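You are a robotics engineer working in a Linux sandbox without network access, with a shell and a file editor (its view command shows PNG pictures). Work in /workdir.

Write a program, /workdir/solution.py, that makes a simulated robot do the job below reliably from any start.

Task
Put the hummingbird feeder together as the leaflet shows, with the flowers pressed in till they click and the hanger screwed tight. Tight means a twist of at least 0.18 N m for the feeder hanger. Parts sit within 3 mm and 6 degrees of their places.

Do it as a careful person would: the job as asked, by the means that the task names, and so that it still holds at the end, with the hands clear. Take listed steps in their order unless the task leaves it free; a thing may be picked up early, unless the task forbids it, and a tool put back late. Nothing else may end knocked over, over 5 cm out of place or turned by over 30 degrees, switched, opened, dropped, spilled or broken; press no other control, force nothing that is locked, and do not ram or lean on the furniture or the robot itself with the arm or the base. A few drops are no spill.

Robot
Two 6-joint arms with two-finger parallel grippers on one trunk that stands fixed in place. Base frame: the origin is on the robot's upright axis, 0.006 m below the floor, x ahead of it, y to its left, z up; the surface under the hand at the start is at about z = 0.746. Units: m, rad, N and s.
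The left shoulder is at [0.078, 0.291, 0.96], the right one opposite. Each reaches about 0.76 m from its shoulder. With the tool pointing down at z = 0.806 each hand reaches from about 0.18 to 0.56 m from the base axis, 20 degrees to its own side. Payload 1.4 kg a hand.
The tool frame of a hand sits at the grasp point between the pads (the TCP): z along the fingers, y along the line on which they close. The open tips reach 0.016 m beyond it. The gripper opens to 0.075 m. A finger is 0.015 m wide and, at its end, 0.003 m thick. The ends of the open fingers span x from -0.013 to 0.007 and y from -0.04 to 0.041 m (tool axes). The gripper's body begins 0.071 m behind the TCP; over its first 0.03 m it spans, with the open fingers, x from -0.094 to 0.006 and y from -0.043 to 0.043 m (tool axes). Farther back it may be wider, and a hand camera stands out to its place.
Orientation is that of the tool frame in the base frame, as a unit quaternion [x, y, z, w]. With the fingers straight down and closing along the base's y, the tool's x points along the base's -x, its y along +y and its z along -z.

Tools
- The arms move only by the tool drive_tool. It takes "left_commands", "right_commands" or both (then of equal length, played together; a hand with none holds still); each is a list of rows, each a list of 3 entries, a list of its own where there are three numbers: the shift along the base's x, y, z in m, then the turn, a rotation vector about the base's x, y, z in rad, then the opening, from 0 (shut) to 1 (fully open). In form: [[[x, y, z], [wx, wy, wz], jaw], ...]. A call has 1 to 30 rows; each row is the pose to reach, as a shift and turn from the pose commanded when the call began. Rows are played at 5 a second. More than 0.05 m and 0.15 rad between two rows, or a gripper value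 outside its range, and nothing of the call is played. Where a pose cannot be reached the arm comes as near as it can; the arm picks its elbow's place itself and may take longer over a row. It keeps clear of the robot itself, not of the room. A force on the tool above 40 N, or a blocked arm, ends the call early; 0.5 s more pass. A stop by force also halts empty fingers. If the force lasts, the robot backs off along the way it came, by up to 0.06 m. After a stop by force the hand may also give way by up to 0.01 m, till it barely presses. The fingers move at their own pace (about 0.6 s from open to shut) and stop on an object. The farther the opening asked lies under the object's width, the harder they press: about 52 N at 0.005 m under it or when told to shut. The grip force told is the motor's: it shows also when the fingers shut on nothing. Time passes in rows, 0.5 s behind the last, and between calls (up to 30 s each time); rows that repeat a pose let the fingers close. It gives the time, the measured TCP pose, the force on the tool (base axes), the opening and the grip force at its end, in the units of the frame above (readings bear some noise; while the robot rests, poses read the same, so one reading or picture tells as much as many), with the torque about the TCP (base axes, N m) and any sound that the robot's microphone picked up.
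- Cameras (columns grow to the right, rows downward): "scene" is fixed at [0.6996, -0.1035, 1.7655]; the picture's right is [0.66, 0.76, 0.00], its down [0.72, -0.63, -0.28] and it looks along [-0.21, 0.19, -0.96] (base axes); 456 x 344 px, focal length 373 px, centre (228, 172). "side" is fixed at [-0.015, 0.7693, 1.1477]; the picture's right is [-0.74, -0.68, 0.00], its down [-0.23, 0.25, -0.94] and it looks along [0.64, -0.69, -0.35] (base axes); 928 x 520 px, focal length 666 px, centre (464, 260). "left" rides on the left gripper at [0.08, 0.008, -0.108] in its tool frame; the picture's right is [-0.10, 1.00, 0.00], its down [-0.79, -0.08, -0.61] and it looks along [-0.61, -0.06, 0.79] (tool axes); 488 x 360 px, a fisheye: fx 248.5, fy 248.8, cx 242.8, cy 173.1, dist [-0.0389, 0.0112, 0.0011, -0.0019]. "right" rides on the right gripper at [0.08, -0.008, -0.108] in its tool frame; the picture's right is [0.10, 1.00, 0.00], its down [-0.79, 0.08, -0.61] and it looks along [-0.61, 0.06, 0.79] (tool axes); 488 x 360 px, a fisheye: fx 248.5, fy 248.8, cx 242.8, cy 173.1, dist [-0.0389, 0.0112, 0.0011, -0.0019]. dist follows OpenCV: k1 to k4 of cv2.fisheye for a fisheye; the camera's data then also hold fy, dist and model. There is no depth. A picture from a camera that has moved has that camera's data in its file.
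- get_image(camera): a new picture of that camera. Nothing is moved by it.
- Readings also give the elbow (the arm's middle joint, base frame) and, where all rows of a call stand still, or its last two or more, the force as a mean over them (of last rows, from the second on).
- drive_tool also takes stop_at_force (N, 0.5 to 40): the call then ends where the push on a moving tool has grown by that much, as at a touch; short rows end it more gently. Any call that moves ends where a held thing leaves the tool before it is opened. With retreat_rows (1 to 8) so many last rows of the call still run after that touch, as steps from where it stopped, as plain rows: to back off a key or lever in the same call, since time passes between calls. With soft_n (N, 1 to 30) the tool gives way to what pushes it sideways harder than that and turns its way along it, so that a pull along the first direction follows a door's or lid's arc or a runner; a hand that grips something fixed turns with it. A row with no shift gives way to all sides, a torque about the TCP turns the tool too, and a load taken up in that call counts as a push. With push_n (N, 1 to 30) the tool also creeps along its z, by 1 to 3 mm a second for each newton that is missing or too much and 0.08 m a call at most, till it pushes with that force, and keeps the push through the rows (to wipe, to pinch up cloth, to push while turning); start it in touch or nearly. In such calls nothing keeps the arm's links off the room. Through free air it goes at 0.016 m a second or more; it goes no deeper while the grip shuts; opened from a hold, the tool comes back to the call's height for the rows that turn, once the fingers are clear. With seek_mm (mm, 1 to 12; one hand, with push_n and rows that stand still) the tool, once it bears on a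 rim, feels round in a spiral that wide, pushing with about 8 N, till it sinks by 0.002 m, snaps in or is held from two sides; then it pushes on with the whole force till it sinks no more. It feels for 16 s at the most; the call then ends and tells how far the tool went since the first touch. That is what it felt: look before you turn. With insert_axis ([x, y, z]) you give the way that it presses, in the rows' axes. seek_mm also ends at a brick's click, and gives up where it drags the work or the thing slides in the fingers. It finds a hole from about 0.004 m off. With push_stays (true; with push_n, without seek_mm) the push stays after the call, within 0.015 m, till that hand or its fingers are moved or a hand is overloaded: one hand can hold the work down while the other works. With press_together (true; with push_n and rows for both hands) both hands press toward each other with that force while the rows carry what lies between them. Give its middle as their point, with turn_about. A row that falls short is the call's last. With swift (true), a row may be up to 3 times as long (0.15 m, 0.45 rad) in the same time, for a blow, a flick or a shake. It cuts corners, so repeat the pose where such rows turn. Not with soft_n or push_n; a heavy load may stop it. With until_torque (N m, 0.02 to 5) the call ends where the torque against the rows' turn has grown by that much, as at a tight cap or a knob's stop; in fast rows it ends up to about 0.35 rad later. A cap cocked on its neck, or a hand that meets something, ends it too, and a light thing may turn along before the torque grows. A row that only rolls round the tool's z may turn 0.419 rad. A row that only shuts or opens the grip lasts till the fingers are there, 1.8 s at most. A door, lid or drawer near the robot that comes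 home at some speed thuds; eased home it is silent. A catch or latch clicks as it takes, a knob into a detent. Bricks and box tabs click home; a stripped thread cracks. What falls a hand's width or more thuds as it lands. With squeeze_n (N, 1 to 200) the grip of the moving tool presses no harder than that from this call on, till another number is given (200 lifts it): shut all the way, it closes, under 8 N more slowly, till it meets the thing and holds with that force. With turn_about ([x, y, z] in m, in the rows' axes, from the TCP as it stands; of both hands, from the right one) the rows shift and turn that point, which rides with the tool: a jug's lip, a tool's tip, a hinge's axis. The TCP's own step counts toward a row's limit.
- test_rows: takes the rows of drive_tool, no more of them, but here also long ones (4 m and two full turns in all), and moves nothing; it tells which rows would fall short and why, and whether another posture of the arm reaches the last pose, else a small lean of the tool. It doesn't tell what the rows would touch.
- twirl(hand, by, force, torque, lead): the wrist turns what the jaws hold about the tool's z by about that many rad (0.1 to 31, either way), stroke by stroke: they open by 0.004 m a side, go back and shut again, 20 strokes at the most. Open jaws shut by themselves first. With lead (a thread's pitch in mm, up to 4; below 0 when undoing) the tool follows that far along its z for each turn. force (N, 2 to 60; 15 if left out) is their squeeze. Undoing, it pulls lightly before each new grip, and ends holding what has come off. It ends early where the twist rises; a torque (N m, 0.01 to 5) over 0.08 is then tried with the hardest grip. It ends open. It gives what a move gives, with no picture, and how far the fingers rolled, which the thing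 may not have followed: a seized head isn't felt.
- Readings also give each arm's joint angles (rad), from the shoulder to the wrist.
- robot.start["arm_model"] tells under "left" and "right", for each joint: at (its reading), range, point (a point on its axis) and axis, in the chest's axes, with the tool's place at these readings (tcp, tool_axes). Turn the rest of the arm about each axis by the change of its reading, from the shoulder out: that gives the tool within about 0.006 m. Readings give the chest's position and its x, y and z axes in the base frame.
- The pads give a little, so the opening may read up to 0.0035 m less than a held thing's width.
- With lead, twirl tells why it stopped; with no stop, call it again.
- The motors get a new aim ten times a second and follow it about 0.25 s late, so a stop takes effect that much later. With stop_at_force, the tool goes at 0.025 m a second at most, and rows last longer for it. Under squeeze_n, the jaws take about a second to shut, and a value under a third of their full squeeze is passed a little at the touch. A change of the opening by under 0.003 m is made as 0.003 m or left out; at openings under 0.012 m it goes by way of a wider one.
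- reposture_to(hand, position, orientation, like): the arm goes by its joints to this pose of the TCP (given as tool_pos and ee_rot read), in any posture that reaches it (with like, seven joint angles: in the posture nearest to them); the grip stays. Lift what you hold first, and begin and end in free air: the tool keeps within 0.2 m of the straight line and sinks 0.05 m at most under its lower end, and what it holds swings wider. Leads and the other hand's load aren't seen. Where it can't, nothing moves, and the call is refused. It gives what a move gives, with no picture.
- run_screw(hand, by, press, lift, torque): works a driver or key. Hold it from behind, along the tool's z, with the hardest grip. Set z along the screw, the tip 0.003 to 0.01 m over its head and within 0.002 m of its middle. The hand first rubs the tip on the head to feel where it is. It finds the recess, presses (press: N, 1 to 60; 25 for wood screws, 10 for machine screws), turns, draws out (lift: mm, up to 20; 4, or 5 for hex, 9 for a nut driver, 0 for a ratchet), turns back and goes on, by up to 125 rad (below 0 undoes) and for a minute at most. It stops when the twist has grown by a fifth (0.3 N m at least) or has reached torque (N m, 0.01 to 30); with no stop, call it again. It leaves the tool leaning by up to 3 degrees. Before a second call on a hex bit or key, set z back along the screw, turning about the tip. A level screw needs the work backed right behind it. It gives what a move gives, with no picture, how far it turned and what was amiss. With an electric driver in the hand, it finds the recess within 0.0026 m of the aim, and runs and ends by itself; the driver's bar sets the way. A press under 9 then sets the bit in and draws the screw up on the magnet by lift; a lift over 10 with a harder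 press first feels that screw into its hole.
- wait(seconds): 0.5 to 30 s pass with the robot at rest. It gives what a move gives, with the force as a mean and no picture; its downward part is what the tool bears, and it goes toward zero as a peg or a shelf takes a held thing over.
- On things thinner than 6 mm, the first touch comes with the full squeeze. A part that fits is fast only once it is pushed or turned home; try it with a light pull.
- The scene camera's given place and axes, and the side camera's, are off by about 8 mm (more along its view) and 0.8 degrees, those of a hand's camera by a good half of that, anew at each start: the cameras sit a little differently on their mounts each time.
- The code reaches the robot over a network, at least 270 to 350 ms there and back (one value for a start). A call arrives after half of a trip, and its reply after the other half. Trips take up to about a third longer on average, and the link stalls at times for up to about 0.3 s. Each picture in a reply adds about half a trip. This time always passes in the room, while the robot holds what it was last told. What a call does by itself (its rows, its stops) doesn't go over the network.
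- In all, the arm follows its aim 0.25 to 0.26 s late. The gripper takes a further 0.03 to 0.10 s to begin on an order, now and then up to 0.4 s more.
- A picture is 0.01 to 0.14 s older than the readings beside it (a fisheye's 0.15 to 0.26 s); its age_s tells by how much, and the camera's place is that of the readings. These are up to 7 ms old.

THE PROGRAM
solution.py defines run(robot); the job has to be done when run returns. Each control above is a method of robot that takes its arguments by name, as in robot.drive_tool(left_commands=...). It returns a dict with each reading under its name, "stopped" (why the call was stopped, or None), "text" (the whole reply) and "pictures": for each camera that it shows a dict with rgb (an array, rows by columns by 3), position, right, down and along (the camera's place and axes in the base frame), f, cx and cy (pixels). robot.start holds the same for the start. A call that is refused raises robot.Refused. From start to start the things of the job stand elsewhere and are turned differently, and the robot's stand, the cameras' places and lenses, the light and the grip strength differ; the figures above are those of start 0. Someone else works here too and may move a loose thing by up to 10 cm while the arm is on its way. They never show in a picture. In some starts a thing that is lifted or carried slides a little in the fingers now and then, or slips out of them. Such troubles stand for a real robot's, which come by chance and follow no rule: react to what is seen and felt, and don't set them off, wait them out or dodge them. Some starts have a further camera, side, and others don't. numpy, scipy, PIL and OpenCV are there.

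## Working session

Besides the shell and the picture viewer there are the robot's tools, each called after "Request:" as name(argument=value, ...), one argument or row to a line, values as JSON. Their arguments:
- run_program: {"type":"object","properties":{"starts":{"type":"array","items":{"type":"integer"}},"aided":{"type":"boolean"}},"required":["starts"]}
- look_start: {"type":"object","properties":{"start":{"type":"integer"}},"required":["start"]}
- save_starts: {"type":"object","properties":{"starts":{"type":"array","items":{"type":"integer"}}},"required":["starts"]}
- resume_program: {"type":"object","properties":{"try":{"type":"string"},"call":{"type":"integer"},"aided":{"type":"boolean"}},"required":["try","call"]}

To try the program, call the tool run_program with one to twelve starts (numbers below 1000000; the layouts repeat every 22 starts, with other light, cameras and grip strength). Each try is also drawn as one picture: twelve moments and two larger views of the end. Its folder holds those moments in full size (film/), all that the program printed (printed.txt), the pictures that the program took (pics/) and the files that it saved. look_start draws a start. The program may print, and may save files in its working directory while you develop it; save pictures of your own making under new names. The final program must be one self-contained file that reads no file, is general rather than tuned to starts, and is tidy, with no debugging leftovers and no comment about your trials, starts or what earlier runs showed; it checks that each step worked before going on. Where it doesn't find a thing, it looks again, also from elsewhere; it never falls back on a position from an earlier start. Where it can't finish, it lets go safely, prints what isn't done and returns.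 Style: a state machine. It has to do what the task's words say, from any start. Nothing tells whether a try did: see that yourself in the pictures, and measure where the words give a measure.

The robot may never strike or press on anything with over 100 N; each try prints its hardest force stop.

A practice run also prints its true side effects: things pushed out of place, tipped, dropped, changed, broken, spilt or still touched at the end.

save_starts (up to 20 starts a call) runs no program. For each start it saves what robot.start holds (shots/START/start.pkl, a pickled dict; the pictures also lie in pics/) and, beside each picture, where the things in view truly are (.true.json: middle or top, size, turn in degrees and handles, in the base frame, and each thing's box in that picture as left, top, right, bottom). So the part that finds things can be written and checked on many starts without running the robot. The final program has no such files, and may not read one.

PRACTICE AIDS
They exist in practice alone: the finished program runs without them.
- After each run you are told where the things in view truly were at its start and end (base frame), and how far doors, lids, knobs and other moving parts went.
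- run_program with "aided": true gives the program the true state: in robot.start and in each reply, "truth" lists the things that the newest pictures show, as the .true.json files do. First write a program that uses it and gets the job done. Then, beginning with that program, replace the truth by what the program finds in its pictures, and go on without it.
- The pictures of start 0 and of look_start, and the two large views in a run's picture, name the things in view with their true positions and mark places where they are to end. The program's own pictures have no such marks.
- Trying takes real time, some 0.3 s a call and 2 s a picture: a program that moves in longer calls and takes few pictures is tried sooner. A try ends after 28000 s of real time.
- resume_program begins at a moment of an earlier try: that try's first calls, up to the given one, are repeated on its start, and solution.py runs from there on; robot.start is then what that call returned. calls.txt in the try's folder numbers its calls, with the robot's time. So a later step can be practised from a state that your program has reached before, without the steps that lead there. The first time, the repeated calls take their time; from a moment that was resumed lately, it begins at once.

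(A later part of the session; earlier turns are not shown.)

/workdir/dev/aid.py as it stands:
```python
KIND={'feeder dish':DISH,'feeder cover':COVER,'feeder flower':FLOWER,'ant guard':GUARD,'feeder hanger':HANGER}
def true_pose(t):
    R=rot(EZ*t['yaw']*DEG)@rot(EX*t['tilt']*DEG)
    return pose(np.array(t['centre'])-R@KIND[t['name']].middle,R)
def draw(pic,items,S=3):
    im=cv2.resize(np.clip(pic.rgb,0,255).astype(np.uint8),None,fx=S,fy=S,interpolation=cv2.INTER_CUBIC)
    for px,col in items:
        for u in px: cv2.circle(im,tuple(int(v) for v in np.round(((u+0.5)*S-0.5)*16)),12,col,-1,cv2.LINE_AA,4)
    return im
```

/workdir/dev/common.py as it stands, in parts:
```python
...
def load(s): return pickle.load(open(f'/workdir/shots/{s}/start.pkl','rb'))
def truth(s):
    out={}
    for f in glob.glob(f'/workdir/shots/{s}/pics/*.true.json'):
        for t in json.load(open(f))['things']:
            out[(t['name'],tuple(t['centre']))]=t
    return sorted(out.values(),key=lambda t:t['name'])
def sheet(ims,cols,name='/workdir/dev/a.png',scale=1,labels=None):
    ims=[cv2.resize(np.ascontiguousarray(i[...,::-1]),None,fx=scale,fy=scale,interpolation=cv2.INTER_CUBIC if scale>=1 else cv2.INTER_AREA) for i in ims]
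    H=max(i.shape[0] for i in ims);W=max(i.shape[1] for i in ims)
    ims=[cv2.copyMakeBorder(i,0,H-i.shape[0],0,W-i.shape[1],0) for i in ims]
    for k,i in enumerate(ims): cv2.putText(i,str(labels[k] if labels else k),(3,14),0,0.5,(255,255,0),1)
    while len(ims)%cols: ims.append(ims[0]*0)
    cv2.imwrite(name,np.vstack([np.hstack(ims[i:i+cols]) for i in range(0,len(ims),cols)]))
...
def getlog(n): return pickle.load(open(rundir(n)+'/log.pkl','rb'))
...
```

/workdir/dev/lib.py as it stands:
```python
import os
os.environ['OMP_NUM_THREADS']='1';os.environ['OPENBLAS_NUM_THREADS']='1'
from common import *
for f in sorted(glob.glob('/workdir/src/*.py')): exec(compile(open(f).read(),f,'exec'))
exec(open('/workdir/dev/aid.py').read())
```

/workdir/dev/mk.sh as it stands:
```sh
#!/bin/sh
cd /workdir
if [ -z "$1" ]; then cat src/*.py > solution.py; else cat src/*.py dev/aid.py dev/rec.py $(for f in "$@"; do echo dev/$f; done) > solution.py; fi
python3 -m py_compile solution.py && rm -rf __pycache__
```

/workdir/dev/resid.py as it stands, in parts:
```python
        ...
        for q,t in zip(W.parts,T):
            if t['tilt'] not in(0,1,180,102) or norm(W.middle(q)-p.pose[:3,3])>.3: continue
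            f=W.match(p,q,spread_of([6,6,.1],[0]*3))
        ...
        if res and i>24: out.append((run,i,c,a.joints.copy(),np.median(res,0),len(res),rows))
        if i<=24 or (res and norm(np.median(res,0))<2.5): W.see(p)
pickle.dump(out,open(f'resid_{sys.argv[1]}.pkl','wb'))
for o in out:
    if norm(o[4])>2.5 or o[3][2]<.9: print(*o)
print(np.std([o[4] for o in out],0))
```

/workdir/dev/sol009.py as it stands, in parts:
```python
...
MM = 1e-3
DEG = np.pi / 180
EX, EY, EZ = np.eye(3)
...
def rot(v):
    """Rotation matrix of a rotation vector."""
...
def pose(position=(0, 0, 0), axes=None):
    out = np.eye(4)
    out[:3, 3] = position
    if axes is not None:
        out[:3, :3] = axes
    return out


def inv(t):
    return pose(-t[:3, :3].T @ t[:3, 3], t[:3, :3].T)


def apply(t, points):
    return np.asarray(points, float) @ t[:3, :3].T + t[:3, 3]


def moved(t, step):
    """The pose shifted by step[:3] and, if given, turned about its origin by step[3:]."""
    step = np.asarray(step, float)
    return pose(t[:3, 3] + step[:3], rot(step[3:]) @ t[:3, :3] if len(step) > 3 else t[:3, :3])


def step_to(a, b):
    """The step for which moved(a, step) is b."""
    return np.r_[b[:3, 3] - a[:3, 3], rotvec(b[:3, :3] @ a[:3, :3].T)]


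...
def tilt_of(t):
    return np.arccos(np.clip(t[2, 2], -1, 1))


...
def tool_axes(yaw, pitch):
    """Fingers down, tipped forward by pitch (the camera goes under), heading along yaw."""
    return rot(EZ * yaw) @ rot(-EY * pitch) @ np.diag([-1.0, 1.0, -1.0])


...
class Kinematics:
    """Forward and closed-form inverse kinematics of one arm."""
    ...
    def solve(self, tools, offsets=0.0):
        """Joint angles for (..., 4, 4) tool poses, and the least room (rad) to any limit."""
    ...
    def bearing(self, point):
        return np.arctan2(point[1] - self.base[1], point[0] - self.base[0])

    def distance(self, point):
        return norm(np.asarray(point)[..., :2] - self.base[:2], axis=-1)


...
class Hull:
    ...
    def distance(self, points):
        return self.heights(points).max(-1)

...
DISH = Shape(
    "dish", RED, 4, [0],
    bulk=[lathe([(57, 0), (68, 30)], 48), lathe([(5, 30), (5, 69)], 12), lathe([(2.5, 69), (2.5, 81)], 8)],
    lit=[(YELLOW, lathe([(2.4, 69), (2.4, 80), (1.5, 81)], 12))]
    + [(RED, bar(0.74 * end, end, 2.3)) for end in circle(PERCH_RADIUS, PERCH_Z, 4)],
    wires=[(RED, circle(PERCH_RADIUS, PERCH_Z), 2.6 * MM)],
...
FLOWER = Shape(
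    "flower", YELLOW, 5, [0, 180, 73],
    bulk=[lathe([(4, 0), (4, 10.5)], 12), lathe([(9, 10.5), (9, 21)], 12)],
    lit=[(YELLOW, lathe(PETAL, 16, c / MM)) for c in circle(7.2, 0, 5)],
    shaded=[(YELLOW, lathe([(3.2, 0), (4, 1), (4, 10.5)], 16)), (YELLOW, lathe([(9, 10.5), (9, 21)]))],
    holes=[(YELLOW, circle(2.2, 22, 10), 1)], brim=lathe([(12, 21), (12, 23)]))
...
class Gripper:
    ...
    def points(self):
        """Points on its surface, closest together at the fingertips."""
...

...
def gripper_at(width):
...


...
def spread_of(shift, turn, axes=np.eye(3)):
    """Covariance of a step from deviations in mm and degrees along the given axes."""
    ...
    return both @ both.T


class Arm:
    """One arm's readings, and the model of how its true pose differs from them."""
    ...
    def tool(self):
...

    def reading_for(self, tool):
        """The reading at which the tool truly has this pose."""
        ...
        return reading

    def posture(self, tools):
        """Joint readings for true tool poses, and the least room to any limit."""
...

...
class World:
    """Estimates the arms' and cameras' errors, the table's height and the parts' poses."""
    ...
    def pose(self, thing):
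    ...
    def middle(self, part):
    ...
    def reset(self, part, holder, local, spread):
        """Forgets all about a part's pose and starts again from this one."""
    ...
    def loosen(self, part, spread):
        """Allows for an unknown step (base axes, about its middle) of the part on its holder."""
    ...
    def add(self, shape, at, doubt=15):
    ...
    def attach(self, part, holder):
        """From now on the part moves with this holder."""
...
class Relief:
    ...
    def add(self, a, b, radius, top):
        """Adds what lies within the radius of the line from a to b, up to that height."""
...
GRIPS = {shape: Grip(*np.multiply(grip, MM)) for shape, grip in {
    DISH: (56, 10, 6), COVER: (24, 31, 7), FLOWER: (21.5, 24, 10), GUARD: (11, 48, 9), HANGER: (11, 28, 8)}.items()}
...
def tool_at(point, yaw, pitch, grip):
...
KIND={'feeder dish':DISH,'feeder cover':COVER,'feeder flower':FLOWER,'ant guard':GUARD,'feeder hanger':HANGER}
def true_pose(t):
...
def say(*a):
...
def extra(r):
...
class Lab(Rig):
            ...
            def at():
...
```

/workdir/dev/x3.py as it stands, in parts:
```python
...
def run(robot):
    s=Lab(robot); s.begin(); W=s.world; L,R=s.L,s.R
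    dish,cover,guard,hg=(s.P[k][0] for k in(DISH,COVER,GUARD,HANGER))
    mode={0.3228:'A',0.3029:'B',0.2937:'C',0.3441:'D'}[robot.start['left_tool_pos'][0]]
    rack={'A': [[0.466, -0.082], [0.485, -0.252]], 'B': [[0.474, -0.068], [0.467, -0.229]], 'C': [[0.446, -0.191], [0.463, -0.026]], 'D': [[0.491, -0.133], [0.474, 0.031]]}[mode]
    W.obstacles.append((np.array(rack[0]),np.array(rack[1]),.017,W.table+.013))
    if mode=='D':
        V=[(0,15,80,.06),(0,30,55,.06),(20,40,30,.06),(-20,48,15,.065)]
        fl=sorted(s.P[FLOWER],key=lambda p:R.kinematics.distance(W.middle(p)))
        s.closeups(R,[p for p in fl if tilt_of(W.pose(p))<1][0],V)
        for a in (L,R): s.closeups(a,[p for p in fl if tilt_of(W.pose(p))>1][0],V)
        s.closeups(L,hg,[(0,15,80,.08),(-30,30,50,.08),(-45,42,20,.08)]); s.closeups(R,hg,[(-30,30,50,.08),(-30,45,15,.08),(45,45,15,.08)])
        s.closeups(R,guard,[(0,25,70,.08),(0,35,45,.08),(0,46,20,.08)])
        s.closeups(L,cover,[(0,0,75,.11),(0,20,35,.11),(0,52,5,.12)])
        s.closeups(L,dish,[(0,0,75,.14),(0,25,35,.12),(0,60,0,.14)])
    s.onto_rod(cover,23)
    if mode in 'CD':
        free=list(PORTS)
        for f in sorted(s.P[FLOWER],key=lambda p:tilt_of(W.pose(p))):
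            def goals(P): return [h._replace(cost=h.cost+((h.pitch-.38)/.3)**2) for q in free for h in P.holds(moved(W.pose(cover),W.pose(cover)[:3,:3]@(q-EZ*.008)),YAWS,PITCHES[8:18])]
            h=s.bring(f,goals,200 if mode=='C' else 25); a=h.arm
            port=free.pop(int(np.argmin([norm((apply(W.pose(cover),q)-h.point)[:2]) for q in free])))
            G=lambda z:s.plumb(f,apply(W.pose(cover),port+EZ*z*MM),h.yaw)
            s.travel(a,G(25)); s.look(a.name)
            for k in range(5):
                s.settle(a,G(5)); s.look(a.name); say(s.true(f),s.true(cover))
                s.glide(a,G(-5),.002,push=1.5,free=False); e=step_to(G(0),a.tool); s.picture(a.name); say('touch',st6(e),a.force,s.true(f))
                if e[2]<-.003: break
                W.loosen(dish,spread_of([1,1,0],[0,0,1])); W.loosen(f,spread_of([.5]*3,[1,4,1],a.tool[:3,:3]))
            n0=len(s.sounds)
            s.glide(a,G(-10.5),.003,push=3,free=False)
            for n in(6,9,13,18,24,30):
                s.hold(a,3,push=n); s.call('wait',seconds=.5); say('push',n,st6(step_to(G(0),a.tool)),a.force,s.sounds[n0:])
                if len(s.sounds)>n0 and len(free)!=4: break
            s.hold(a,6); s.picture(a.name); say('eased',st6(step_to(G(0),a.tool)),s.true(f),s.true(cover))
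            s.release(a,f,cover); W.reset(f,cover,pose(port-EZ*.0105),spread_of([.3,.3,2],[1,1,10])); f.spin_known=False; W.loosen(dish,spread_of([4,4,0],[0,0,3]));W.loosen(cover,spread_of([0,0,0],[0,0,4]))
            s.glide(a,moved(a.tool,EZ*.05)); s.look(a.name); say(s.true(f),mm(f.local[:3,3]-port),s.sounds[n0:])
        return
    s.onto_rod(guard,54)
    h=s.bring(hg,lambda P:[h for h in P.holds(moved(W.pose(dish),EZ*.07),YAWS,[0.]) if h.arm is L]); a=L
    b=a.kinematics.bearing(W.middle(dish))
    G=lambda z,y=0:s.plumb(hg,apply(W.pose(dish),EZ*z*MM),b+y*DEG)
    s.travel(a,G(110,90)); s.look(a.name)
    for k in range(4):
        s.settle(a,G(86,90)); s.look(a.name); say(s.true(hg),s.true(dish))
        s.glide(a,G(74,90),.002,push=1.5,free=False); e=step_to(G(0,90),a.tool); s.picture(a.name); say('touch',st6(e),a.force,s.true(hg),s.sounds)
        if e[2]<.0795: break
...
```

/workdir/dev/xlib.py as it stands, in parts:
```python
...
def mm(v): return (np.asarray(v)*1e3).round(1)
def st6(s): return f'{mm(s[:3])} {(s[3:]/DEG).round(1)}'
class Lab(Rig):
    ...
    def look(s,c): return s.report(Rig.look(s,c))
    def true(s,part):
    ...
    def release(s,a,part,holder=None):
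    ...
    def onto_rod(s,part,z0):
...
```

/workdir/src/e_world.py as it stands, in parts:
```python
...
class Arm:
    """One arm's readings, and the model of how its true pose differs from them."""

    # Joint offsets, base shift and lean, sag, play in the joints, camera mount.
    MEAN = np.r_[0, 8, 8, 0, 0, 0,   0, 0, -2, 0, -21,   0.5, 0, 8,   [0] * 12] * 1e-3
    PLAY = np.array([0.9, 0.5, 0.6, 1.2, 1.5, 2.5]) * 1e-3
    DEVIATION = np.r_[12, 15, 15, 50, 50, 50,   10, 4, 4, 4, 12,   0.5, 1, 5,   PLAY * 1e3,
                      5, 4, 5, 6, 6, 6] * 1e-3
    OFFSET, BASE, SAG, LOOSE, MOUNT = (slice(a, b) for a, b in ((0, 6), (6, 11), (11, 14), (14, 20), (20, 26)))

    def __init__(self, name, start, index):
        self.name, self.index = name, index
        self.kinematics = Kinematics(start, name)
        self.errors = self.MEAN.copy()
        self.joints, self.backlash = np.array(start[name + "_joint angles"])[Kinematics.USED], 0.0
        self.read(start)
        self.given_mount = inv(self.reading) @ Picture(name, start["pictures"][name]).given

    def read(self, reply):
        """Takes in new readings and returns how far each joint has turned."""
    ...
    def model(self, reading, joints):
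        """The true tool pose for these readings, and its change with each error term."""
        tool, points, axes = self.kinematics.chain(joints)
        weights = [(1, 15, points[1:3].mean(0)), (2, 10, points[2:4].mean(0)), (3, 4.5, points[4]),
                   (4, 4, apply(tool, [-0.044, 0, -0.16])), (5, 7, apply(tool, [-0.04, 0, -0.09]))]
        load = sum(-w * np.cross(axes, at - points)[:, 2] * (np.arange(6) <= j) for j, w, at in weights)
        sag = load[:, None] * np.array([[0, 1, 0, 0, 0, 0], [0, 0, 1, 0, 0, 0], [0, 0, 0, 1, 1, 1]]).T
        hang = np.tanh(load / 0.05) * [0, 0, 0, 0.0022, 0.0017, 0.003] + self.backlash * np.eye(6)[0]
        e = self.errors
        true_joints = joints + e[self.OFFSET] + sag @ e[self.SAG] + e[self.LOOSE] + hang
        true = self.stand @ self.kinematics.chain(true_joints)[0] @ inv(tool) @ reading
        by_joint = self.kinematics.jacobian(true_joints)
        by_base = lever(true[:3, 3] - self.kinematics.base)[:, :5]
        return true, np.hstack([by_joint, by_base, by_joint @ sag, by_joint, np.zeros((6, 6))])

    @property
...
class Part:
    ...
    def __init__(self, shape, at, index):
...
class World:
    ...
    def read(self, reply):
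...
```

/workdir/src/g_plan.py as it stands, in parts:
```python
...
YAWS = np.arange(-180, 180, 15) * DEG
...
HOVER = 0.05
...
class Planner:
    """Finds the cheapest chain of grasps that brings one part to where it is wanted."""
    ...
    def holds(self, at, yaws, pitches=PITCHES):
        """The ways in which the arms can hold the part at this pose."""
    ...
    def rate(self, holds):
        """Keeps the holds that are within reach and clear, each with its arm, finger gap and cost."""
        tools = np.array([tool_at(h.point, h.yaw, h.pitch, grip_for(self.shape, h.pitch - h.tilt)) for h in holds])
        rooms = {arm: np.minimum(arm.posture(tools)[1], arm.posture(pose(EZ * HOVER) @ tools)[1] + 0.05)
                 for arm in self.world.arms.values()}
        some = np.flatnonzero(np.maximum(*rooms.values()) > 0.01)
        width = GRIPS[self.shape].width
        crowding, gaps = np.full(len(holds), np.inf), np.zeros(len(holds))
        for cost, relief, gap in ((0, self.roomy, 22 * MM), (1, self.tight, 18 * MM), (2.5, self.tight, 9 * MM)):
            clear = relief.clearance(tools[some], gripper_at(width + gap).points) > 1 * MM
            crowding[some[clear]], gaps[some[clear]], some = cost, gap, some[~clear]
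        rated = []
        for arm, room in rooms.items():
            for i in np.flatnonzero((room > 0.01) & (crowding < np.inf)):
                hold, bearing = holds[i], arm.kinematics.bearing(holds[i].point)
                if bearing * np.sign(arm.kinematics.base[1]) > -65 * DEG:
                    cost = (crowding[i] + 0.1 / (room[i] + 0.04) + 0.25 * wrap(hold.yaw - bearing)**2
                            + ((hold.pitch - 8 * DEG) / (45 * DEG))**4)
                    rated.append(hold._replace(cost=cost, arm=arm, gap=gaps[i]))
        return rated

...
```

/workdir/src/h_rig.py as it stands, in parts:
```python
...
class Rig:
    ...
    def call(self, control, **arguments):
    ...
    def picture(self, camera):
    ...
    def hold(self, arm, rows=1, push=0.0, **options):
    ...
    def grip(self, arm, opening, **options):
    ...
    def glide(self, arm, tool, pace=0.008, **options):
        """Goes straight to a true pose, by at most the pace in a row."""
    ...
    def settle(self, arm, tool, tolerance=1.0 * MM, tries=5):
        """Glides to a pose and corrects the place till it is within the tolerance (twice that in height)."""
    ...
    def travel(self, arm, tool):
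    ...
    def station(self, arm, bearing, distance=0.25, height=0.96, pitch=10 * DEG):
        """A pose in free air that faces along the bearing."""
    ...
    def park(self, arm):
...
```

```bash
cd /workdir/dev; sed -i 's/if norm(o\[4\])>2.5 or o\[3\]\[2\]<.9: print(\*o)/print(*o[1:])/; s/if i<=24 or (res and norm(np.median(res,0))<2.5): W.see(p)/if i<=24: W.see(p)/; s/>.3: continue/>.4: continue/' resid.py; (python3 resid.py 010_start21 > o1.txt &  python3 resid.py 010_start16 > o2.txt; wait); cat o1.txt; grep right o2.txt; python3 - <<'E'
from common import *
L=getlog('010_start21'); last=None
for i,(n,k,r) in enumerate(L):
    for t in r.get('truth',[]):
        if t['name']=='feeder dish' and t['centre']!=last: last=t['centre']; print(i,n,last,r.get('left_tool_pos'),r.get('right_tool_pos'))
E
```

```text
28 left [0.36 1.23 0.61 0.64 1.64 0.05] [ -1.68 -11.55   5.32] 2 13
30 left [0.36 1.23 0.61 0.64 1.64 0.05] [ -1.64 -11.61   5.33] 2 0
35 left [0.2  1.22 0.66 0.61 1.64 0.05] [ -2.71 -13.88   5.79] 2 5
37 left [0.36 1.23 0.64 0.62 1.64 0.04] [ -1.84 -11.24   5.48] 2 5
39 left [0.5  1.25 0.58 0.65 1.63 0.04] [  1.33 -10.18   4.4 ] 1 4
41 left [0.35 1.24 0.6  0.65 1.63 0.04] [ -1.34 -17.46   5.69] 2 5
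45 left [0.35 1.22 0.62 0.64 1.63 0.04] [ -1.41 -13.46   5.21] 2 5
49 left [0.35 1.23 0.61 0.64 1.64 0.04] [ -1.1  -16.19   4.98] 2 4
51 left [0.35 1.22 0.65 0.48 1.63 0.04] [ -3.84 -15.03   7.11] 1 4
53 left [0.35 1.22 0.64 0.63 1.63 0.04] [ -0.87 -14.61   4.89] 2 4
55 left [0.35 1.22 0.63 0.64 1.48 0.04] [ -1.26 -14.53   5.31] 2 4
57 left [0.35 1.22 0.63 0.64 1.63 0.04] [ -1.31 -14.62   5.28] 2 4
59 left [0.35 1.23 0.61 0.65 1.78 0.04] [ -1.05 -14.32   4.85] 2 4
61 left [0.35 1.22 0.65 0.63 1.63 0.04] [ -0.72 -14.42   4.79] 2 4
63 left [ 0.36  1.22  0.62  0.65  1.63 -0.11] [ -0.66 -14.02   4.62] 1 4
65 left [0.36 1.23 0.61 0.65 1.63 0.04] [ -2.02 -13.7    5.72] 2 4
67 left [0.35 1.23 0.64 0.63 1.63 0.19] [ -1.   -14.03   5.44] 2 4
69 left [0.35 1.22 0.62 0.65 1.63 0.04] [ -0.97 -14.74   5.43] 2 4
72 left [ 0.42  0.57  1.61  1.21  1.57 -0.04] [0.37 1.04 0.65] 2 13
74 left [ 0.41  0.92  1.01  1.46  1.57 -0.04] [0.7  1.7  0.44] 3 10
76 left [ 0.41  0.99  0.88  1.52  1.57 -0.04] [1.22 1.87 0.47] 3 4
80 left [ 0.41 -0.3   2.2   1.04  1.57 -0.04] [ 0.03 -0.52 -0.06] 1 11
82 left [ 0.41  0.3   1.6   1.05  1.57 -0.04] [ 0.49  1.85 -0.06] 2 10
84 left [ 0.41  0.7   1.02  1.24  1.57 -0.03] [ 0.9   2.07 -0.03] 4 10
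86 left [ 0.41  0.82  0.81  1.33  1.57 -0.03] [0.96 2.59 0.04] 4 5
88 left [ 0.42  0.89  0.67  1.39  1.57 -0.03] [ 0.44 -2.63  0.51] 4 4
90 left [ 0.41  0.94  0.58  1.43  1.57 -0.03] [  0.36 -10.56   0.73] 4 4
92 left [ 0.41  0.99  0.5   1.46  1.57 -0.04] [ -0.52 -15.87   1.21] 4 4
96 left [ 0.4  -0.33  2.59  0.25  1.56 -0.04] [ 0.88 -0.11 -0.96] 2 16
98 left [ 0.41 -0.06  2.4   0.17  1.57 -0.04] [ 0.41  1.14 -0.23] 2 6
100 left [ 0.41  0.13  2.21  0.18  1.57 -0.03] [-0.07  2.09 -0.76] 4 5
102 left [ 0.41  0.56  1.61  0.35  1.57 -0.03] [ 1.48  1.57 -0.47] 4 10
104 left [ 0.41  0.91  1.01  0.6   1.57 -0.03] [ 1.5   1.78 -0.19] 3 10
106 left [ 0.41  1.01  0.81  0.69  1.57 -0.03] [1.44 0.97 0.59] 2 5
108 left [ 0.42  1.07  0.7   0.74  1.57 -0.03] [ 0.66 -4.93  0.91] 2 4
110 left [ 0.41  1.12  0.61  0.79  1.57 -0.03] [  0.14 -12.65   3.29] 1 4
112 left [ 0.42  1.17  0.52  0.83  1.58 -0.03] [ -0.15 -16.49   4.  ] 1 4
117 right [0.83 0.17 2.16 0.96 1.6  0.07] [0.15 0.9  0.  ] 3 18
119 right [0.83 0.56 1.61 1.12 1.6  0.06] [-0.81  0.95  0.13] 3 9
121 right [0.82 0.92 1.   1.37 1.6  0.05] [-1.55  0.69  0.26] 5 10
123 right [0.83 1.02 0.8  1.47 1.61 0.05] [-0.13  0.21  0.47] 4 5
125 right [0.83 1.08 0.69 1.52 1.61 0.05] [-0.17  0.61  0.23] 4 4
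129 right [ 0.84 -0.3   2.19  0.96  1.62  0.08] [ 0.86 -0.1  -0.05] 1 10
131 right [0.83 0.31 1.6  0.94 1.61 0.07] [-0.31 -0.16 -0.06] 3 10
133 right [0.83 0.7  1.01 1.15 1.61 0.06] [-0.23 -0.07 -0.  ] 3 10
135 right [0.82 0.81 0.81 1.23 1.61 0.06] [-0.33 -0.2  -0.09] 3 5
137 right [0.83 0.88 0.7  1.28 1.61 0.06] [ 0.24 -0.18 -0.34] 3 4
139 right [0.83 0.94 0.59 1.33 1.61 0.06] [ 0.38 -0.48 -0.05] 3 4
141 right [0.82 0.98 0.5  1.37 1.61 0.06] [-0.42  0.21  0.03] 3 4
145 right [ 0.85 -0.34  2.6   0.15  1.64  0.09] [ 1.43 -0.45 -0.74] 4 16
147 right [ 0.84 -0.07  2.41  0.08  1.63  0.08] [-0.18  0.32 -0.91] 3 6
149 right [0.84 0.11 2.22 0.08 1.63 0.07] [-0.18 -0.11 -0.55] 2 5
151 right [0.83 0.56 1.61 0.26 1.62 0.07] [-0.33  2.13 -0.82] 3 10
153 right [0.83 0.9  1.01 0.5  1.62 0.06] [ 0.66  1.79 -0.98] 3 10
155 right [0.83 1.02 0.8  0.6  1.62 0.06] [ 0.38  1.29 -1.02] 3 5
157 right [0.83 1.07 0.7  0.64 1.62 0.06] [ 0.32  1.26 -0.42] 3 4
159 right [0.83 1.13 0.58 0.7  1.62 0.06] [ 0.29  2.38 -1.34] 3 4
161 right [0.83 1.19 0.47 0.76 1.62 0.06] [ 0.47  2.12 -1.19] 3 4
[1.08 7.23 2.59]
76 right [ 0.7   0.61  1.59  1.18  1.54 -0.08] [0.56 0.54 0.14] 2 16
78 right [ 0.7   0.95  0.99  1.44  1.54 -0.07] [1.53 0.66 0.26] 4 10
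80 right [ 0.7   1.06  0.79  1.54  1.54 -0.07] [2.31 1.04 0.36] 5 5
84 right [ 0.67 -0.21  2.2   0.96  1.52 -0.1 ] [-0.03 -0.82  0.2 ] 2 10
86 right [ 0.7   0.35  1.6   1.    1.53 -0.07] [ 0.11  0.1  -0.08] 2 10
88 right [ 0.7   0.74  1.    1.21  1.53 -0.07] [ 1.2   0.59 -0.39] 3 10
90 right [ 0.7   0.86  0.79  1.3   1.53 -0.07] [0.42 0.91 0.5 ] 2 5
92 right [ 0.7   0.92  0.68  1.35  1.54 -0.07] [0.38 1.05 0.67] 2 4
94 right [ 0.7   0.97  0.58  1.39  1.54 -0.07] [0.86 0.17 1.72] 2 4
96 right [ 0.71  1.02  0.48  1.44  1.54 -0.06] [ 1.43 -1.1   3.03] 2 4
100 right [ 0.67 -0.24  2.61  0.14  1.5  -0.08] [-0.6  -0.25 -0.64] 1 17
102 right [ 0.69  0.01  2.4   0.1   1.51 -0.07] [-0.16 -0.59 -1.51] 3 5
104 right [ 0.69  0.19  2.2   0.14  1.52 -0.07] [-0.48 -0.07 -1.16] 3 5
106 right [ 0.7   0.6   1.6   0.31  1.52 -0.06] [ 0.05  0.5  -0.15] 3 10
108 right [ 0.71  0.95  0.99  0.57  1.52 -0.06] [-0.44  1.4   0.98] 3 10
110 right [ 0.7   1.04  0.81  0.66  1.52 -0.06] [-1.24  1.35  0.93] 3 5
112 right [ 0.71  1.1   0.69  0.72  1.52 -0.06] [-0.51  0.98  1.8 ] 2 4
114 right [ 0.71  1.15  0.6   0.76  1.53 -0.06] [-0.73  0.29  3.63] 2 3
116 right [ 0.71  1.21  0.49  0.81  1.53 -0.06] [-0.61 -0.87  5.69] 2 4
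0 start [0.468, 0.117, 0.788] [0.2937, 0.1581, 0.9706] [0.3079, -0.1263, 0.9702]
10 drive_tool [0.5, 0.158, 0.788] [0.406, 0.2776, 0.8935] [0.291, -0.4089, 0.9623]
11 get_image [0.506, 0.165, 0.788] None None
```

```bash
cd /workdir && python3 - <<'E'
p='src/e_world.py'; s=open(p).read()
old=s[s.index("    # Joint offsets, base shift"):s.index("    def __init__(self, name, start, index):")]
new='''    # Joint offsets, base shift and lean, sag, play in the joints, camera mount, and
    # steps of the tool that grow as the elbow straightens beyond each of the knees.
    MEAN = np.r_[0, 8, 8, 0, 0, 0,   0, 0, -2, 0, -21,   0.5, 0, 8,   [0] * 30] * 1e-3
    PLAY = np.array([1.2, 0.6, 0.7, 1.5, 2.0, 2.5]) * 1e-3
    KNEES = np.array([0.95, 0.77, 0.62])
    DEVIATION = np.r_[12, 15, 15, 50, 50, 50,   10, 4, 4, 4, 12,   0.5, 1, 5,   PLAY * 1e3,
                      5, 4, 5, 6, 6, 6,   np.kron([0.2, 1, 0.7], [20, 45, 25, 80, 80, 100])] * 1e-3
    OFFSET, BASE, SAG, LOOSE, MOUNT, STRETCH = (
        slice(a, b) for a, b in ((0, 6), (6, 11), (11, 14), (14, 20), (20, 26), (26, 44)))

'''
s=s.replace(old,new)
s=s.replace('''        return true, np.hstack([by_joint, by_base, by_joint @ sag, by_joint, np.zeros((6, 6))])
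''','''        by_stretch = np.kron(np.maximum(self.KNEES - joints[2], 0), np.kron(np.eye(2), rot(axes[0] * joints[0])))
        return (moved(true, by_stretch @ e[self.STRETCH]),
                np.hstack([by_joint, by_base, by_joint @ sag, by_joint, np.zeros((6, 6)), by_stretch]))
''')
open(p,'w').write(s)
E
cd dev; sed -i 's/if i<=24: W.see(p)/W.see(p)/' resid.py; echo "for a in W.arms.values(): print(a.errors[:14]*1e3); print(a.errors[26:].reshape(3,6)*1e3)" >> resid.py; (python3 resid.py 010_start21 > o1.txt &  python3 resid.py 010_start16 > o2.txt; wait); sed -n '1,3p;19,37p' o1.txt; tail -9 o1.txt; tail -9 o2.txt; python3 resid.py 010_start1 | tail -9
```

```text
28 left [0.36 1.23 0.61 0.64 1.64 0.05] [ -2.4  -11.57   5.89] 2 13
30 left [0.36 1.23 0.61 0.64 1.64 0.05] [-0.05 -0.02  0.14] 2 0
35 left [0.2  1.22 0.66 0.61 1.64 0.05] [-1.49 -5.69  1.98] 2 5
72 left [ 0.42  0.57  1.61  1.21  1.57 -0.04] [-0.07  1.5   0.59] 2 13
74 left [ 0.41  0.92  1.01  1.46  1.57 -0.04] [ 0.46  1.28 -0.7 ] 3 10
76 left [ 0.41  0.99  0.88  1.52  1.57 -0.04] [ 0.95  2.77 -0.46] 3 4
80 left [ 0.41 -0.3   2.2   1.04  1.57 -0.04] [-0.08 -1.82 -0.03] 1 11
82 left [ 0.41  0.3   1.6   1.05  1.57 -0.04] [ 0.14  1.84 -0.15] 2 10
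84 left [ 0.41  0.7   1.02  1.24  1.57 -0.03] [-0.54 -0.17 -0.15] 4 10
86 left [ 0.41  0.82  0.81  1.33  1.57 -0.03] [-0.59  2.03 -0.11] 4 5
88 left [ 0.42  0.89  0.67  1.39  1.57 -0.03] [-1.8   2.7  -0.16] 4 4
90 left [ 0.41  0.94  0.58  1.43  1.57 -0.03] [-1.49 -2.03 -0.25] 4 4
92 left [ 0.41  0.99  0.5   1.46  1.57 -0.04] [-0.32 -0.56  0.1 ] 4 4
96 left [ 0.4  -0.33  2.59  0.25  1.56 -0.04] [ 1.55 -0.62 -0.36] 2 16
98 left [ 0.41 -0.06  2.4   0.17  1.57 -0.04] [ 0.61  0.94 -0.14] 2 6
100 left [ 0.41  0.13  2.21  0.18  1.57 -0.03] [-0.3   1.27 -0.44] 4 5
102 left [ 0.41  0.56  1.61  0.35  1.57 -0.03] [-1.18  0.38 -0.44] 4 10
104 left [ 0.41  0.91  1.01  0.6   1.57 -0.03] [-1.24  0.64 -0.33] 3 10
106 left [ 0.41  1.01  0.81  0.69  1.57 -0.03] [-0.24 -0.41 -0.05] 2 5
108 left [ 0.42  1.07  0.7   0.74  1.57 -0.03] [ 0.29 -0.34 -0.11] 1 4
110 left [ 0.41  1.12  0.61  0.79  1.57 -0.03] [-0.05 -1.96  0.22] 1 4
112 left [ 0.42  1.17  0.52  0.83  1.58 -0.03] [ 1.16 -1.34  0.39] 1 4
[0.88 2.16 0.88]
[ -2.63  -1.03  -2.1  -60.64  -5.73  33.13 -12.5    1.32  -0.58   2.86 -17.66   1.09   0.46   6.64]
[[  1.09   3.46   0.95 -10.07   0.55 -18.55]
 [ 22.71  78.51 -29.21 -32.56  22.27  86.81]
 [ -9.52 -51.5   28.84  91.25  15.07  97.4 ]]
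[-15.33  -3.95  11.02  27.51 -56.16 -46.76   9.06  -1.83  -3.53  -5.15 -21.31   0.94  -0.4    6.99]
[[ -1.12  -0.39  -0.08  10.36   4.42   7.79]
 [ -2.26  -1.36   0.55  -3.18  -5.23  -4.4 ]
 [ -1.03   2.27  -1.42 -20.52 -11.88 -12.69]]
[0.62 0.56 0.39]
[ -0.96   7.79   9.97 -30.63  -4.89   4.35  -2.99   1.12  -2.2   -1.1  -27.75   0.72  -0.22   8.44]
[[  1.01   2.33   0.96  -4.74   5.7   -0.7 ]
 [  2.22   0.56   1.29  16.56  10.88  -1.12]
 [ -4.93  -3.56  -0.71  -2.01 -26.06   9.46]]
[  6.28  -2.79  11.41 -71.25  25.79  49.3  -12.54  -0.4    1.     2.7  -17.31   0.83   0.2    7.64]
[[ -3.5   -1.94   1.15   5.35  -0.3    3.95]
 [  9.73   1.17 -10.52   2.15  12.9   14.64]
 [ 11.51   1.47 -11.67   0.39  16.78   1.9 ]]
[0.55 0.53 0.26]
[-11.04  -0.8    4.94 -45.41 -46.72 -39.79  -8.32   2.7    0.47   0.69 -11.27   0.65  -0.48   9.49]
[[  0.94  -0.64   1.15   3.21  11.35  -3.08]
 [  0.21   1.1   -0.69  -7.05   0.25   0.75]
 [ -0.59  -4.56  -0.8   -0.77   5.58 -12.59]]
[ -8.53  10.83   6.25  -2.37 -16.55   6.16   2.41  -0.16   0.66  -1.6  -23.09   0.75   0.14   7.17]
[[ 0.28  0.85  1.56 -0.17  3.75  3.93]
 [ 0.2  -2.35 -1.09  3.67 -8.14 -7.41]
 [-3.05 -0.26 -3.49 -3.58 -3.63  6.19]]
```

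```bash
cd /workdir
python3 - <<'E'
p='src/g_plan.py'; s=open(p).read()
s=s.replace('''        rooms = {arm: np.minimum(arm.posture(tools)[1], arm.posture(pose(EZ * HOVER) @ tools)[1] + 0.05)
                 for arm in self.world.arms.values()}
''','''        rooms, elbows = {}, {}
        for arm in self.world.arms.values():
            joints, room = arm.posture(np.array([tools, pose(EZ * HOVER) @ tools]))
            rooms[arm], elbows[arm] = np.minimum(room[0], room[1] + 0.05), joints[..., 2].min(0)
''')
s=s.replace('''                            + ((hold.pitch - 8 * DEG) / (45 * DEG))**4)''','''                            + ((hold.pitch - 8 * DEG) / (45 * DEG))**4 + (max(0.9 - elbows[arm][i], 0) / 0.3)**2)''')
open(p,'w').write(s)
E
cd dev; cat > t1.py <<'E'
from lib import *
import sys
for s in range(22):
    st=load(s); W=World(st); T=[t for t in truth(s) if t['name'] in KIND]
    if s+22<40:
        T2=[t for t in truth(s+22) if t['name'] in KIND]
        if s<3: print([t['centre'] for t in T[:4]],[t['centre'] for t in T2[:4]])
    d=[t for t in T if t['name']=='feeder dish'][0]; W.table=d['centre'][2]-DISH.middle[2]
    for t in T: W.add(KIND[t['name']],true_pose(t),4)
    o=[]
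    for p in W.parts:
        r=min(a.kinematics.distance(W.middle(p)) for a in W.arms.values())
        if r>.64 or r<.25:
            Q=Planner(W,p); at=W.pose(p); hd=np.arctan2(at[1,2],at[0,2]); H=Q.holds(at,YAWS if abs(at[2,2])>.98 else [hd,hd+np.pi]); h=min(H,key=lambda h:h.cost,default=None)
            o.append(f'{p.shape.name} r={r:.3f} t={tilt_of(at)/DEG:.0f} '+(f'{h.arm.name[0]} p={h.pitch/DEG:.0f} c={h.cost:.1f}' if h else 'NONE'))
    print(s,len(T),o)
E
python3 t1.py
```

```text
[[0.691, 0.015, 0.754], [0.413, 0.407, 0.762], [0.564, 0.196, 0.787], [0.54, 0.05, 0.758]] [[0.691, 0.015, 0.743], [0.413, 0.406, 0.75], [0.564, 0.195, 0.775], [0.54, 0.05, 0.746]]
0 9 ['ant guard r=0.692 t=0 NONE']
[[0.425, -0.314, 0.74], [0.49, 0.303, 0.747], [0.477, 0.077, 0.772], [0.697, -0.206, 0.743]] [[0.425, -0.314, 0.743], [0.49, 0.303, 0.75], [0.477, 0.077, 0.775], [0.697, -0.206, 0.746]]
1 9 ['flower r=0.644 t=0 r p=45 c=0.6', 'flower r=0.644 t=0 r p=45 c=0.6']
[[0.575, -0.434, 0.748], [0.557, 0.22, 0.756], [0.49, -0.049, 0.781], [0.518, -0.185, 0.752]] [[0.575, -0.434, 0.753], [0.557, 0.22, 0.761], [0.49, -0.049, 0.786], [0.518, -0.185, 0.757]]
2 9 ['flower r=0.704 t=0 r p=55 c=2.3', 'flower r=0.724 t=0 NONE']
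3 9 []
4 9 ['flower r=0.698 t=0 r p=55 c=1.8']
5 9 []
6 9 []
7 9 ['cover r=0.664 t=0 l p=50 c=0.9', 'hanger r=0.662 t=102 l p=45 c=0.6']
8 9 ['flower r=0.644 t=0 r p=45 c=0.6']
9 9 []
10 9 ['flower r=0.665 t=0 l p=45 c=1.4']
11 9 ['flower r=0.246 t=0 r p=0 c=0.1']
12 9 ['flower r=0.163 t=0 l p=-10 c=0.2', 'flower r=0.194 t=0 l p=-5 c=0.1']
13 9 ['hanger r=0.236 t=102 r p=-5 c=0.6']
14 9 []
15 9 ['ant guard r=0.681 t=0 r p=50 c=1.4']
16 9 []
17 9 []
18 9 []
19 9 []
20 9 ['flower r=0.721 t=0 NONE']
21 9 []
```

```bash
cd /workdir/dev; cat > t3.py <<'E'
from lib import *
np.set_printoptions(precision=4,suppress=True,linewidth=200)
st=load(2); K=Kinematics(st,'right'); print(K.points,K.tool[:3,3],K.wrist,np.arctan2(K.points[3,0]-K.points[2,0],K.points[3,2]-K.points[2,2]),K.axes.sum(1))
for table in (.731,.747):
  for p in (45,50,53,55,57,60):
    rs=np.arange(.6,.78,.001); T=np.array([tool_at(np.r_[K.base[0]+r,K.base[1],table+.0215],0,p*DEG,GRIPS[FLOWER]) for r in rs]); q,room=K.solve(T)
    print(table,p,[(j,rs[abs(q[:,2]-j).argmin()].round(3)) for j in (.8,.6,.45,.35,.26)],'clear',(apply(T[0],gripper_at(.04).points)[:,2].min()-table).round(4))
for s in (2,24,20,4,26,0,22): print(s,[(t['name'][-6:],t['centre']) for t in truth(s) if t['centre'][0]>.66])
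E
python3 t3.py | sed 's/np.float64//g'
```

```text
[[ 0.0601 -0.3002  0.9191]
 [ 0.08   -0.3002  0.96  ]
 [ 0.0801 -0.3002  1.224 ]
 [ 0.3251 -0.3002  1.2841]
 [ 0.3991 -0.3002  1.3235]
 [ 0.4344 -0.3002  1.284 ]] [ 0.5655 -0.3001  1.2401] [-0.0439 -0.0001 -0.1664] 1.3303949134329927 [ 1.  1.  1.  1. -1.  1.]
0.731 45 [(0.8, (0.662)), (0.6, (0.674)), (0.45, (0.679)), (0.35, (0.681)), (0.26, (0.683))] clear 0.0123
0.731 50 [(0.8, (0.68)), (0.6, (0.691)), (0.45, (0.697)), (0.35, (0.699)), (0.26, (0.7))] clear 0.0123
0.731 53 [(0.8, (0.689)), (0.6, (0.701)), (0.45, (0.706)), (0.35, (0.708)), (0.26, (0.71))] clear 0.0123
0.731 55 [(0.8, (0.695)), (0.6, (0.707)), (0.45, (0.712)), (0.35, (0.714)), (0.26, (0.716))] clear 0.0105
0.731 57 [(0.8, (0.701)), (0.6, (0.713)), (0.45, (0.718)), (0.35, (0.72)), (0.26, (0.722))] clear 0.0048
0.731 60 [(0.8, (0.709)), (0.6, (0.721)), (0.45, (0.726)), (0.35, (0.728)), (0.26, (0.73))] clear -0.0037
0.747 45 [(0.8, (0.662)), (0.6, (0.674)), (0.45, (0.679)), (0.35, (0.681)), (0.26, (0.682))] clear 0.0123
0.747 50 [(0.8, (0.68)), (0.6, (0.691)), (0.45, (0.697)), (0.35, (0.699)), (0.26, (0.7))] clear 0.0123
0.747 53 [(0.8, (0.69)), (0.6, (0.701)), (0.45, (0.707)), (0.35, (0.709)), (0.26, (0.71))] clear 0.0123
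0.747 55 [(0.8, (0.696)), (0.6, (0.708)), (0.45, (0.713)), (0.35, (0.715)), (0.26, (0.716))] clear 0.0105
0.747 57 [(0.8, (0.702)), (0.6, (0.714)), (0.45, (0.719)), (0.35, (0.721)), (0.26, (0.722))] clear 0.0048
0.747 60 [(0.8, (0.71)), (0.6, (0.722)), (0.45, (0.727)), (0.35, (0.729)), (0.26, (0.731))] clear -0.0037
2 [('flower', [0.744, -0.135, 0.752]), ('flower', [0.746, -0.068, 0.752])]
24 [('flower', [0.744, -0.135, 0.757]), ('flower', [0.746, -0.068, 0.757])]
20 [('flower', [0.725, 0.02, 0.751])]
4 [('flower', [0.726, -0.092, 0.752])]
26 [('flower', [0.726, -0.092, 0.745])]
0 [(' guard', [0.691, 0.015, 0.754])]
22 [(' guard', [0.691, 0.015, 0.743])]
```

```bash
cd /workdir/dev; python3 - <<'E'
from common import *
print({s:load(s)['left_tool_pos'][0] for s in (2,20,16,6,0)})
sheet([load(s)['pictures']['scene']['rgb'] for s in (2,20,16)],3)
E
```

```text
{2: 0.3121, 20: 0.3297, 16: 0.2627, 6: 0.3441, 0: 0.2884}
```

View /workdir/dev/a.png

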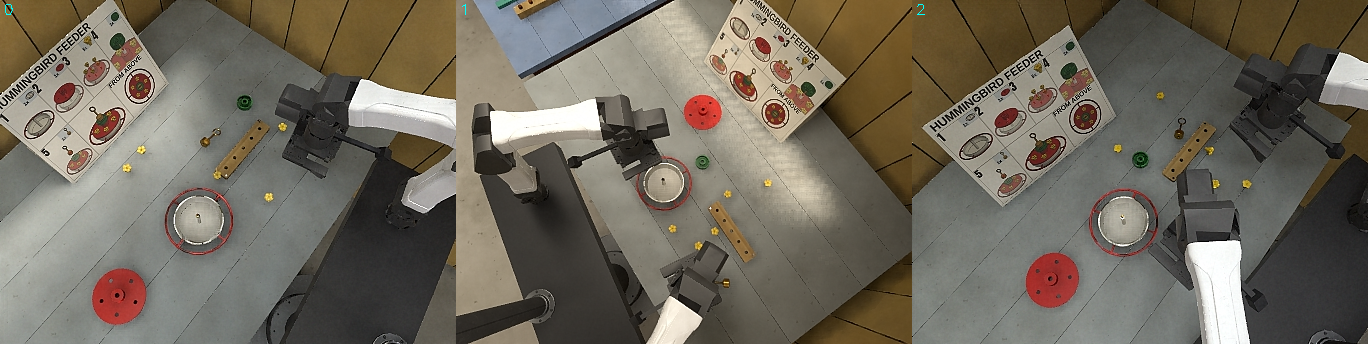

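```bash
cd /workdir/dev; python3 - <<'E'
s=open('x3.py').read()
s=s[:s.index("    s.onto_rod(guard,54)")]
s=s.replace("0.3441:'D'}","0.3441:'D',0.2627:'E',0.3121:'F',0.3297:'F'}").replace("rack={","rack={'E':[[.52,-.1],[.505,-.26]],'F':[[.48,-.2],[.48,-.21]],")
s=s.replace("    s.onto_rod(cover,23)\n",'''    if mode=='F':
        a=R; b=-.3; s.servos[a].opening=.046
        G=lambda h,p=66:tool_at(np.r_[(a.kinematics.base+.58*rot(EZ*b)[:,0])[:2],W.table+h],b,p*DEG,GRIPS[FLOWER])
        s.travel(a,G(.07)); s.picture('scene')
        for h in np.arange(.05,.015,-.004):
            s.glide(a,G(h),.003,free=False); s.call('wait',seconds=.5); say('cam',h,st6(step_to(G(h),a.tool)),a.force,a.moment,'clear',mm(apply(a.tool,gripper_at(.046).points)[:,2].min()-W.table))
            if a.force[2]>5: break
        s.picture('scene'); s.glide(a,G(.08)); s.travel(a,s.station(a,.3,.42,.9,.4)); s.look(a.name)
        f=max(s.P[FLOWER],key=lambda p:a.kinematics.distance(W.middle(p))); b=a.kinematics.bearing(W.middle(f))
        def H(j3,h,p=56):
            m=apply(W.pose(f),EZ*.0215); ds=np.arange(0,.06,.0005)
            for d in ds:
                T=tool_at(m+EZ*h-d*rot(EZ*b)[:,0],b,p*DEG,GRIPS[FLOWER])
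                if a.posture(T)[0][2]>j3-.15 and a.kinematics.solve(a.reading_for(T))[0][2]>j3: say('short',d); return T
        s.travel(a,H(.8,.04)); s.look(a.name)
        for j3,h in((.8,.01),(.6,.005),(.45,.002),(.36,.002),(.3,.002)):
            s.glide(a,H(j3,h),.003); s.hold(a,2); s.look(a.name); say(j3,a.joints,s.servos[a].aim,a.force,extra(REC.last),s.true(f),mm(apply(inv(a.tool)@W.pose(f),EZ*.0215)))
        s.picture('scene'); s.grip(a,0,squeeze_n=10); s.picture(a.name); say(mm(a.width),s.true(f)); W.attach(f,a)
        s.glide(a,moved(a.tool,EZ*.015-.04*rot(EZ*b)[:,0])); s.picture(a.name); say(mm(a.width),s.true(f))
        s.grip(a,0,squeeze_n=200); s.picture(a.name); say(mm(a.width),s.true(f))
        s.glide(a,moved(a.tool,-EZ*.015)); s.grip(a,.05); s.glide(a,moved(a.tool,EZ*.05))
        return
    s.onto_rod(cover,23)
''')
s=s.replace("if mode in 'CD':","if mode in 'CDE':").replace("sorted(s.P[FLOWER],key=lambda p:tilt_of(W.pose(p)))","sorted(s.P[FLOWER],key=lambda p:-tilt_of(W.pose(p)))[:3]").replace("200 if mode=='C' else 25","200 if mode=='E' else 25")
s=s.replace("            n0=len(s.sounds)\n",'''            n0=len(s.sounds)
            if mode=='E':
                s.release(a,f,cover); s.glide(a,moved(a.tool,EZ*.025)); W.loosen(f,spread_of([1,1,3],[3,3,10])); s.look(a.name); say('loose',s.true(f),mm(f.local[:3,3]-port)); s.grip(a,0)
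                T=lambda z:pose(apply(W.pose(cover),port+EZ*z*MM),tool_axes(h.yaw,h.pitch))@pose((-.006,0,-.016))
                s.settle(a,T(22)); s.look(a.name); s.glide(a,T(14),.003,push=2,free=False)
                for n in(5,8,12,16):
                    s.hold(a,3,push=n); s.call('wait',seconds=.5); say('top push',n,st6(step_to(T(0),a.tool)),a.force,s.sounds[n0:])
                s.picture(a.name); s.hold(a,4); s.glide(a,T(60)); s.grip(a,.05)
                W.reset(f,cover,pose(port-EZ*.0105),spread_of([.3,.3,2],[1,1,10])); f.spin_known=False; W.loosen(dish,spread_of([4,4,0],[0,0,3]));W.loosen(cover,spread_of([0,0,0],[0,0,4])); s.look(a.name); say(s.true(f),s.true(cover)); continue
''')
s=s.replace("for n in(6,9,13,18,24,30)","for n in(6,9,13,18)").replace(" and len(free)!=4","")
open('x5.py','w').write(s)
E
sh mk.sh xlib.py x5.py;  for s in 2 20 16 6; do echo == $s; timeout 500 python3 fake.py $s q 2>&1 | grep -E 'pick|release |Error|Setback|short|line ' | cut -c1-200 | tail -52; done
```

```text
== 2
49 short 0.027
51 short 0.0265
54 short 0.015
57 short 0.0095
60 short 0.0075
63 short 0.006500000000000001
== 20
49 short 0.041
51 short 0.0405
54 short 0.029
57 short 0.023
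60 short 0.021
63 short 0.0205
== 16
25 pick left 0.0 20.0 0.0 0.2278986070952944 0.08867096900939941
38 release True -29.999999999999996 20.0 0.0 [0.49 0.08 0.78]
52 pick right 22.999999999999993 45.0 73.0 5.977348592968177 1.1223325729370117
64 release False 105.0 -29.999999999999996 0.0 [ 0.36 -0.06  0.76]
72 pick left -45.0 20.0 1.8385886812946947e-05 0.21549600661191604 0.0971534252166748
83 release True -29.999999999999996 20.0 -0.06039062426117517 [0.46 0.12 0.78]
114 pick right 29.999999999999996 20.0 0.0 0.29659242445191925 0.08671760559082031
125 release True 45.0 20.0 -0.023041034704202993 [0.44 0.06 0.78]
156 pick right 29.999999999999996 25.0 0.0 0.4577002095414152 0.06981015205383301
168 release True 45.0 25.0 -0.023041034704202993 [0.49 0.04 0.78]
== 6
110 pick left 29.999999999999996 20.0 0.0 0.2594705950440465 0.07917022705078125
121 release True -14.999999999999998 20.0 0.0 [0.39 0.23 0.78]
133 pick left 0.0 50.0 -180.0 11.003229523194623 1.1085200309753418
142 release False 119.99999999999999 -40.0 90.0 [0.45 0.49 0.75]
150 pick left -61.2212360486998 -40.0 -73.18108557518059 2.991644378656747 0.07840967178344727
161 release True -14.999999999999998 35.0 0.23212228806898189 [0.43 0.21 0.78]
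184 pick right 14.999999999999998 29.999999999999996 0.0 0.6055549132147423 0.08293890953063965
195 release True 59.99999999999999 29.999999999999996 0.293516571332547 [0.39 0.18 0.78]
218 pick right 29.999999999999996 35.0 0.0 1.203609979666247 0.06399941444396973
231 release True 59.99999999999999 35.0 0.293516571332547 [0.35 0.21 0.78]
```

```bash
cd /workdir/dev; python3 - <<'E'
s=open('x5.py').read()
s=s.replace("s.glide(a,G(.08)); s.travel(a,s.station(a,.3,.42,.9,.4)); s.look(a.name)","s.glide(a,G(.08)); s.park(a)")
s=s.replace("f=max(s.P[FLOWER],key=lambda p:a.kinematics.distance(W.middle(p))); b=a.kinematics.bearing(W.middle(f))","f=max(s.P[FLOWER],key=lambda p:W.middle(p)[0]-.3*abs(W.middle(p)[1])); a=min((L,R),key=lambda a:a.kinematics.distance(W.middle(f))); b=a.kinematics.bearing(W.middle(f)); s.servos[a].opening=.046; s.travel(a,s.station(a,b,.52,.93,.6)); s.look(a.name)")
open('x5.py','w').write(s)
E
sh mk.sh xlib.py x5.py;  for s in 2 20; do echo == $s; timeout 500 python3 fake.py $s q 2>&1 | grep -E 'pick|release |Error|Setback|short|line ' | cut -c1-200 | tail -52; done
```

```text
== 2
50 short 0.027
52 short 0.0265
55 short 0.015
58 short 0.0095
61 short 0.0075
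64 short 0.006500000000000001
== 20
50 short 0.0245
52 short 0.024
55 short 0.0125
58 short 0.007
61 short 0.005
64 short 0.004
```

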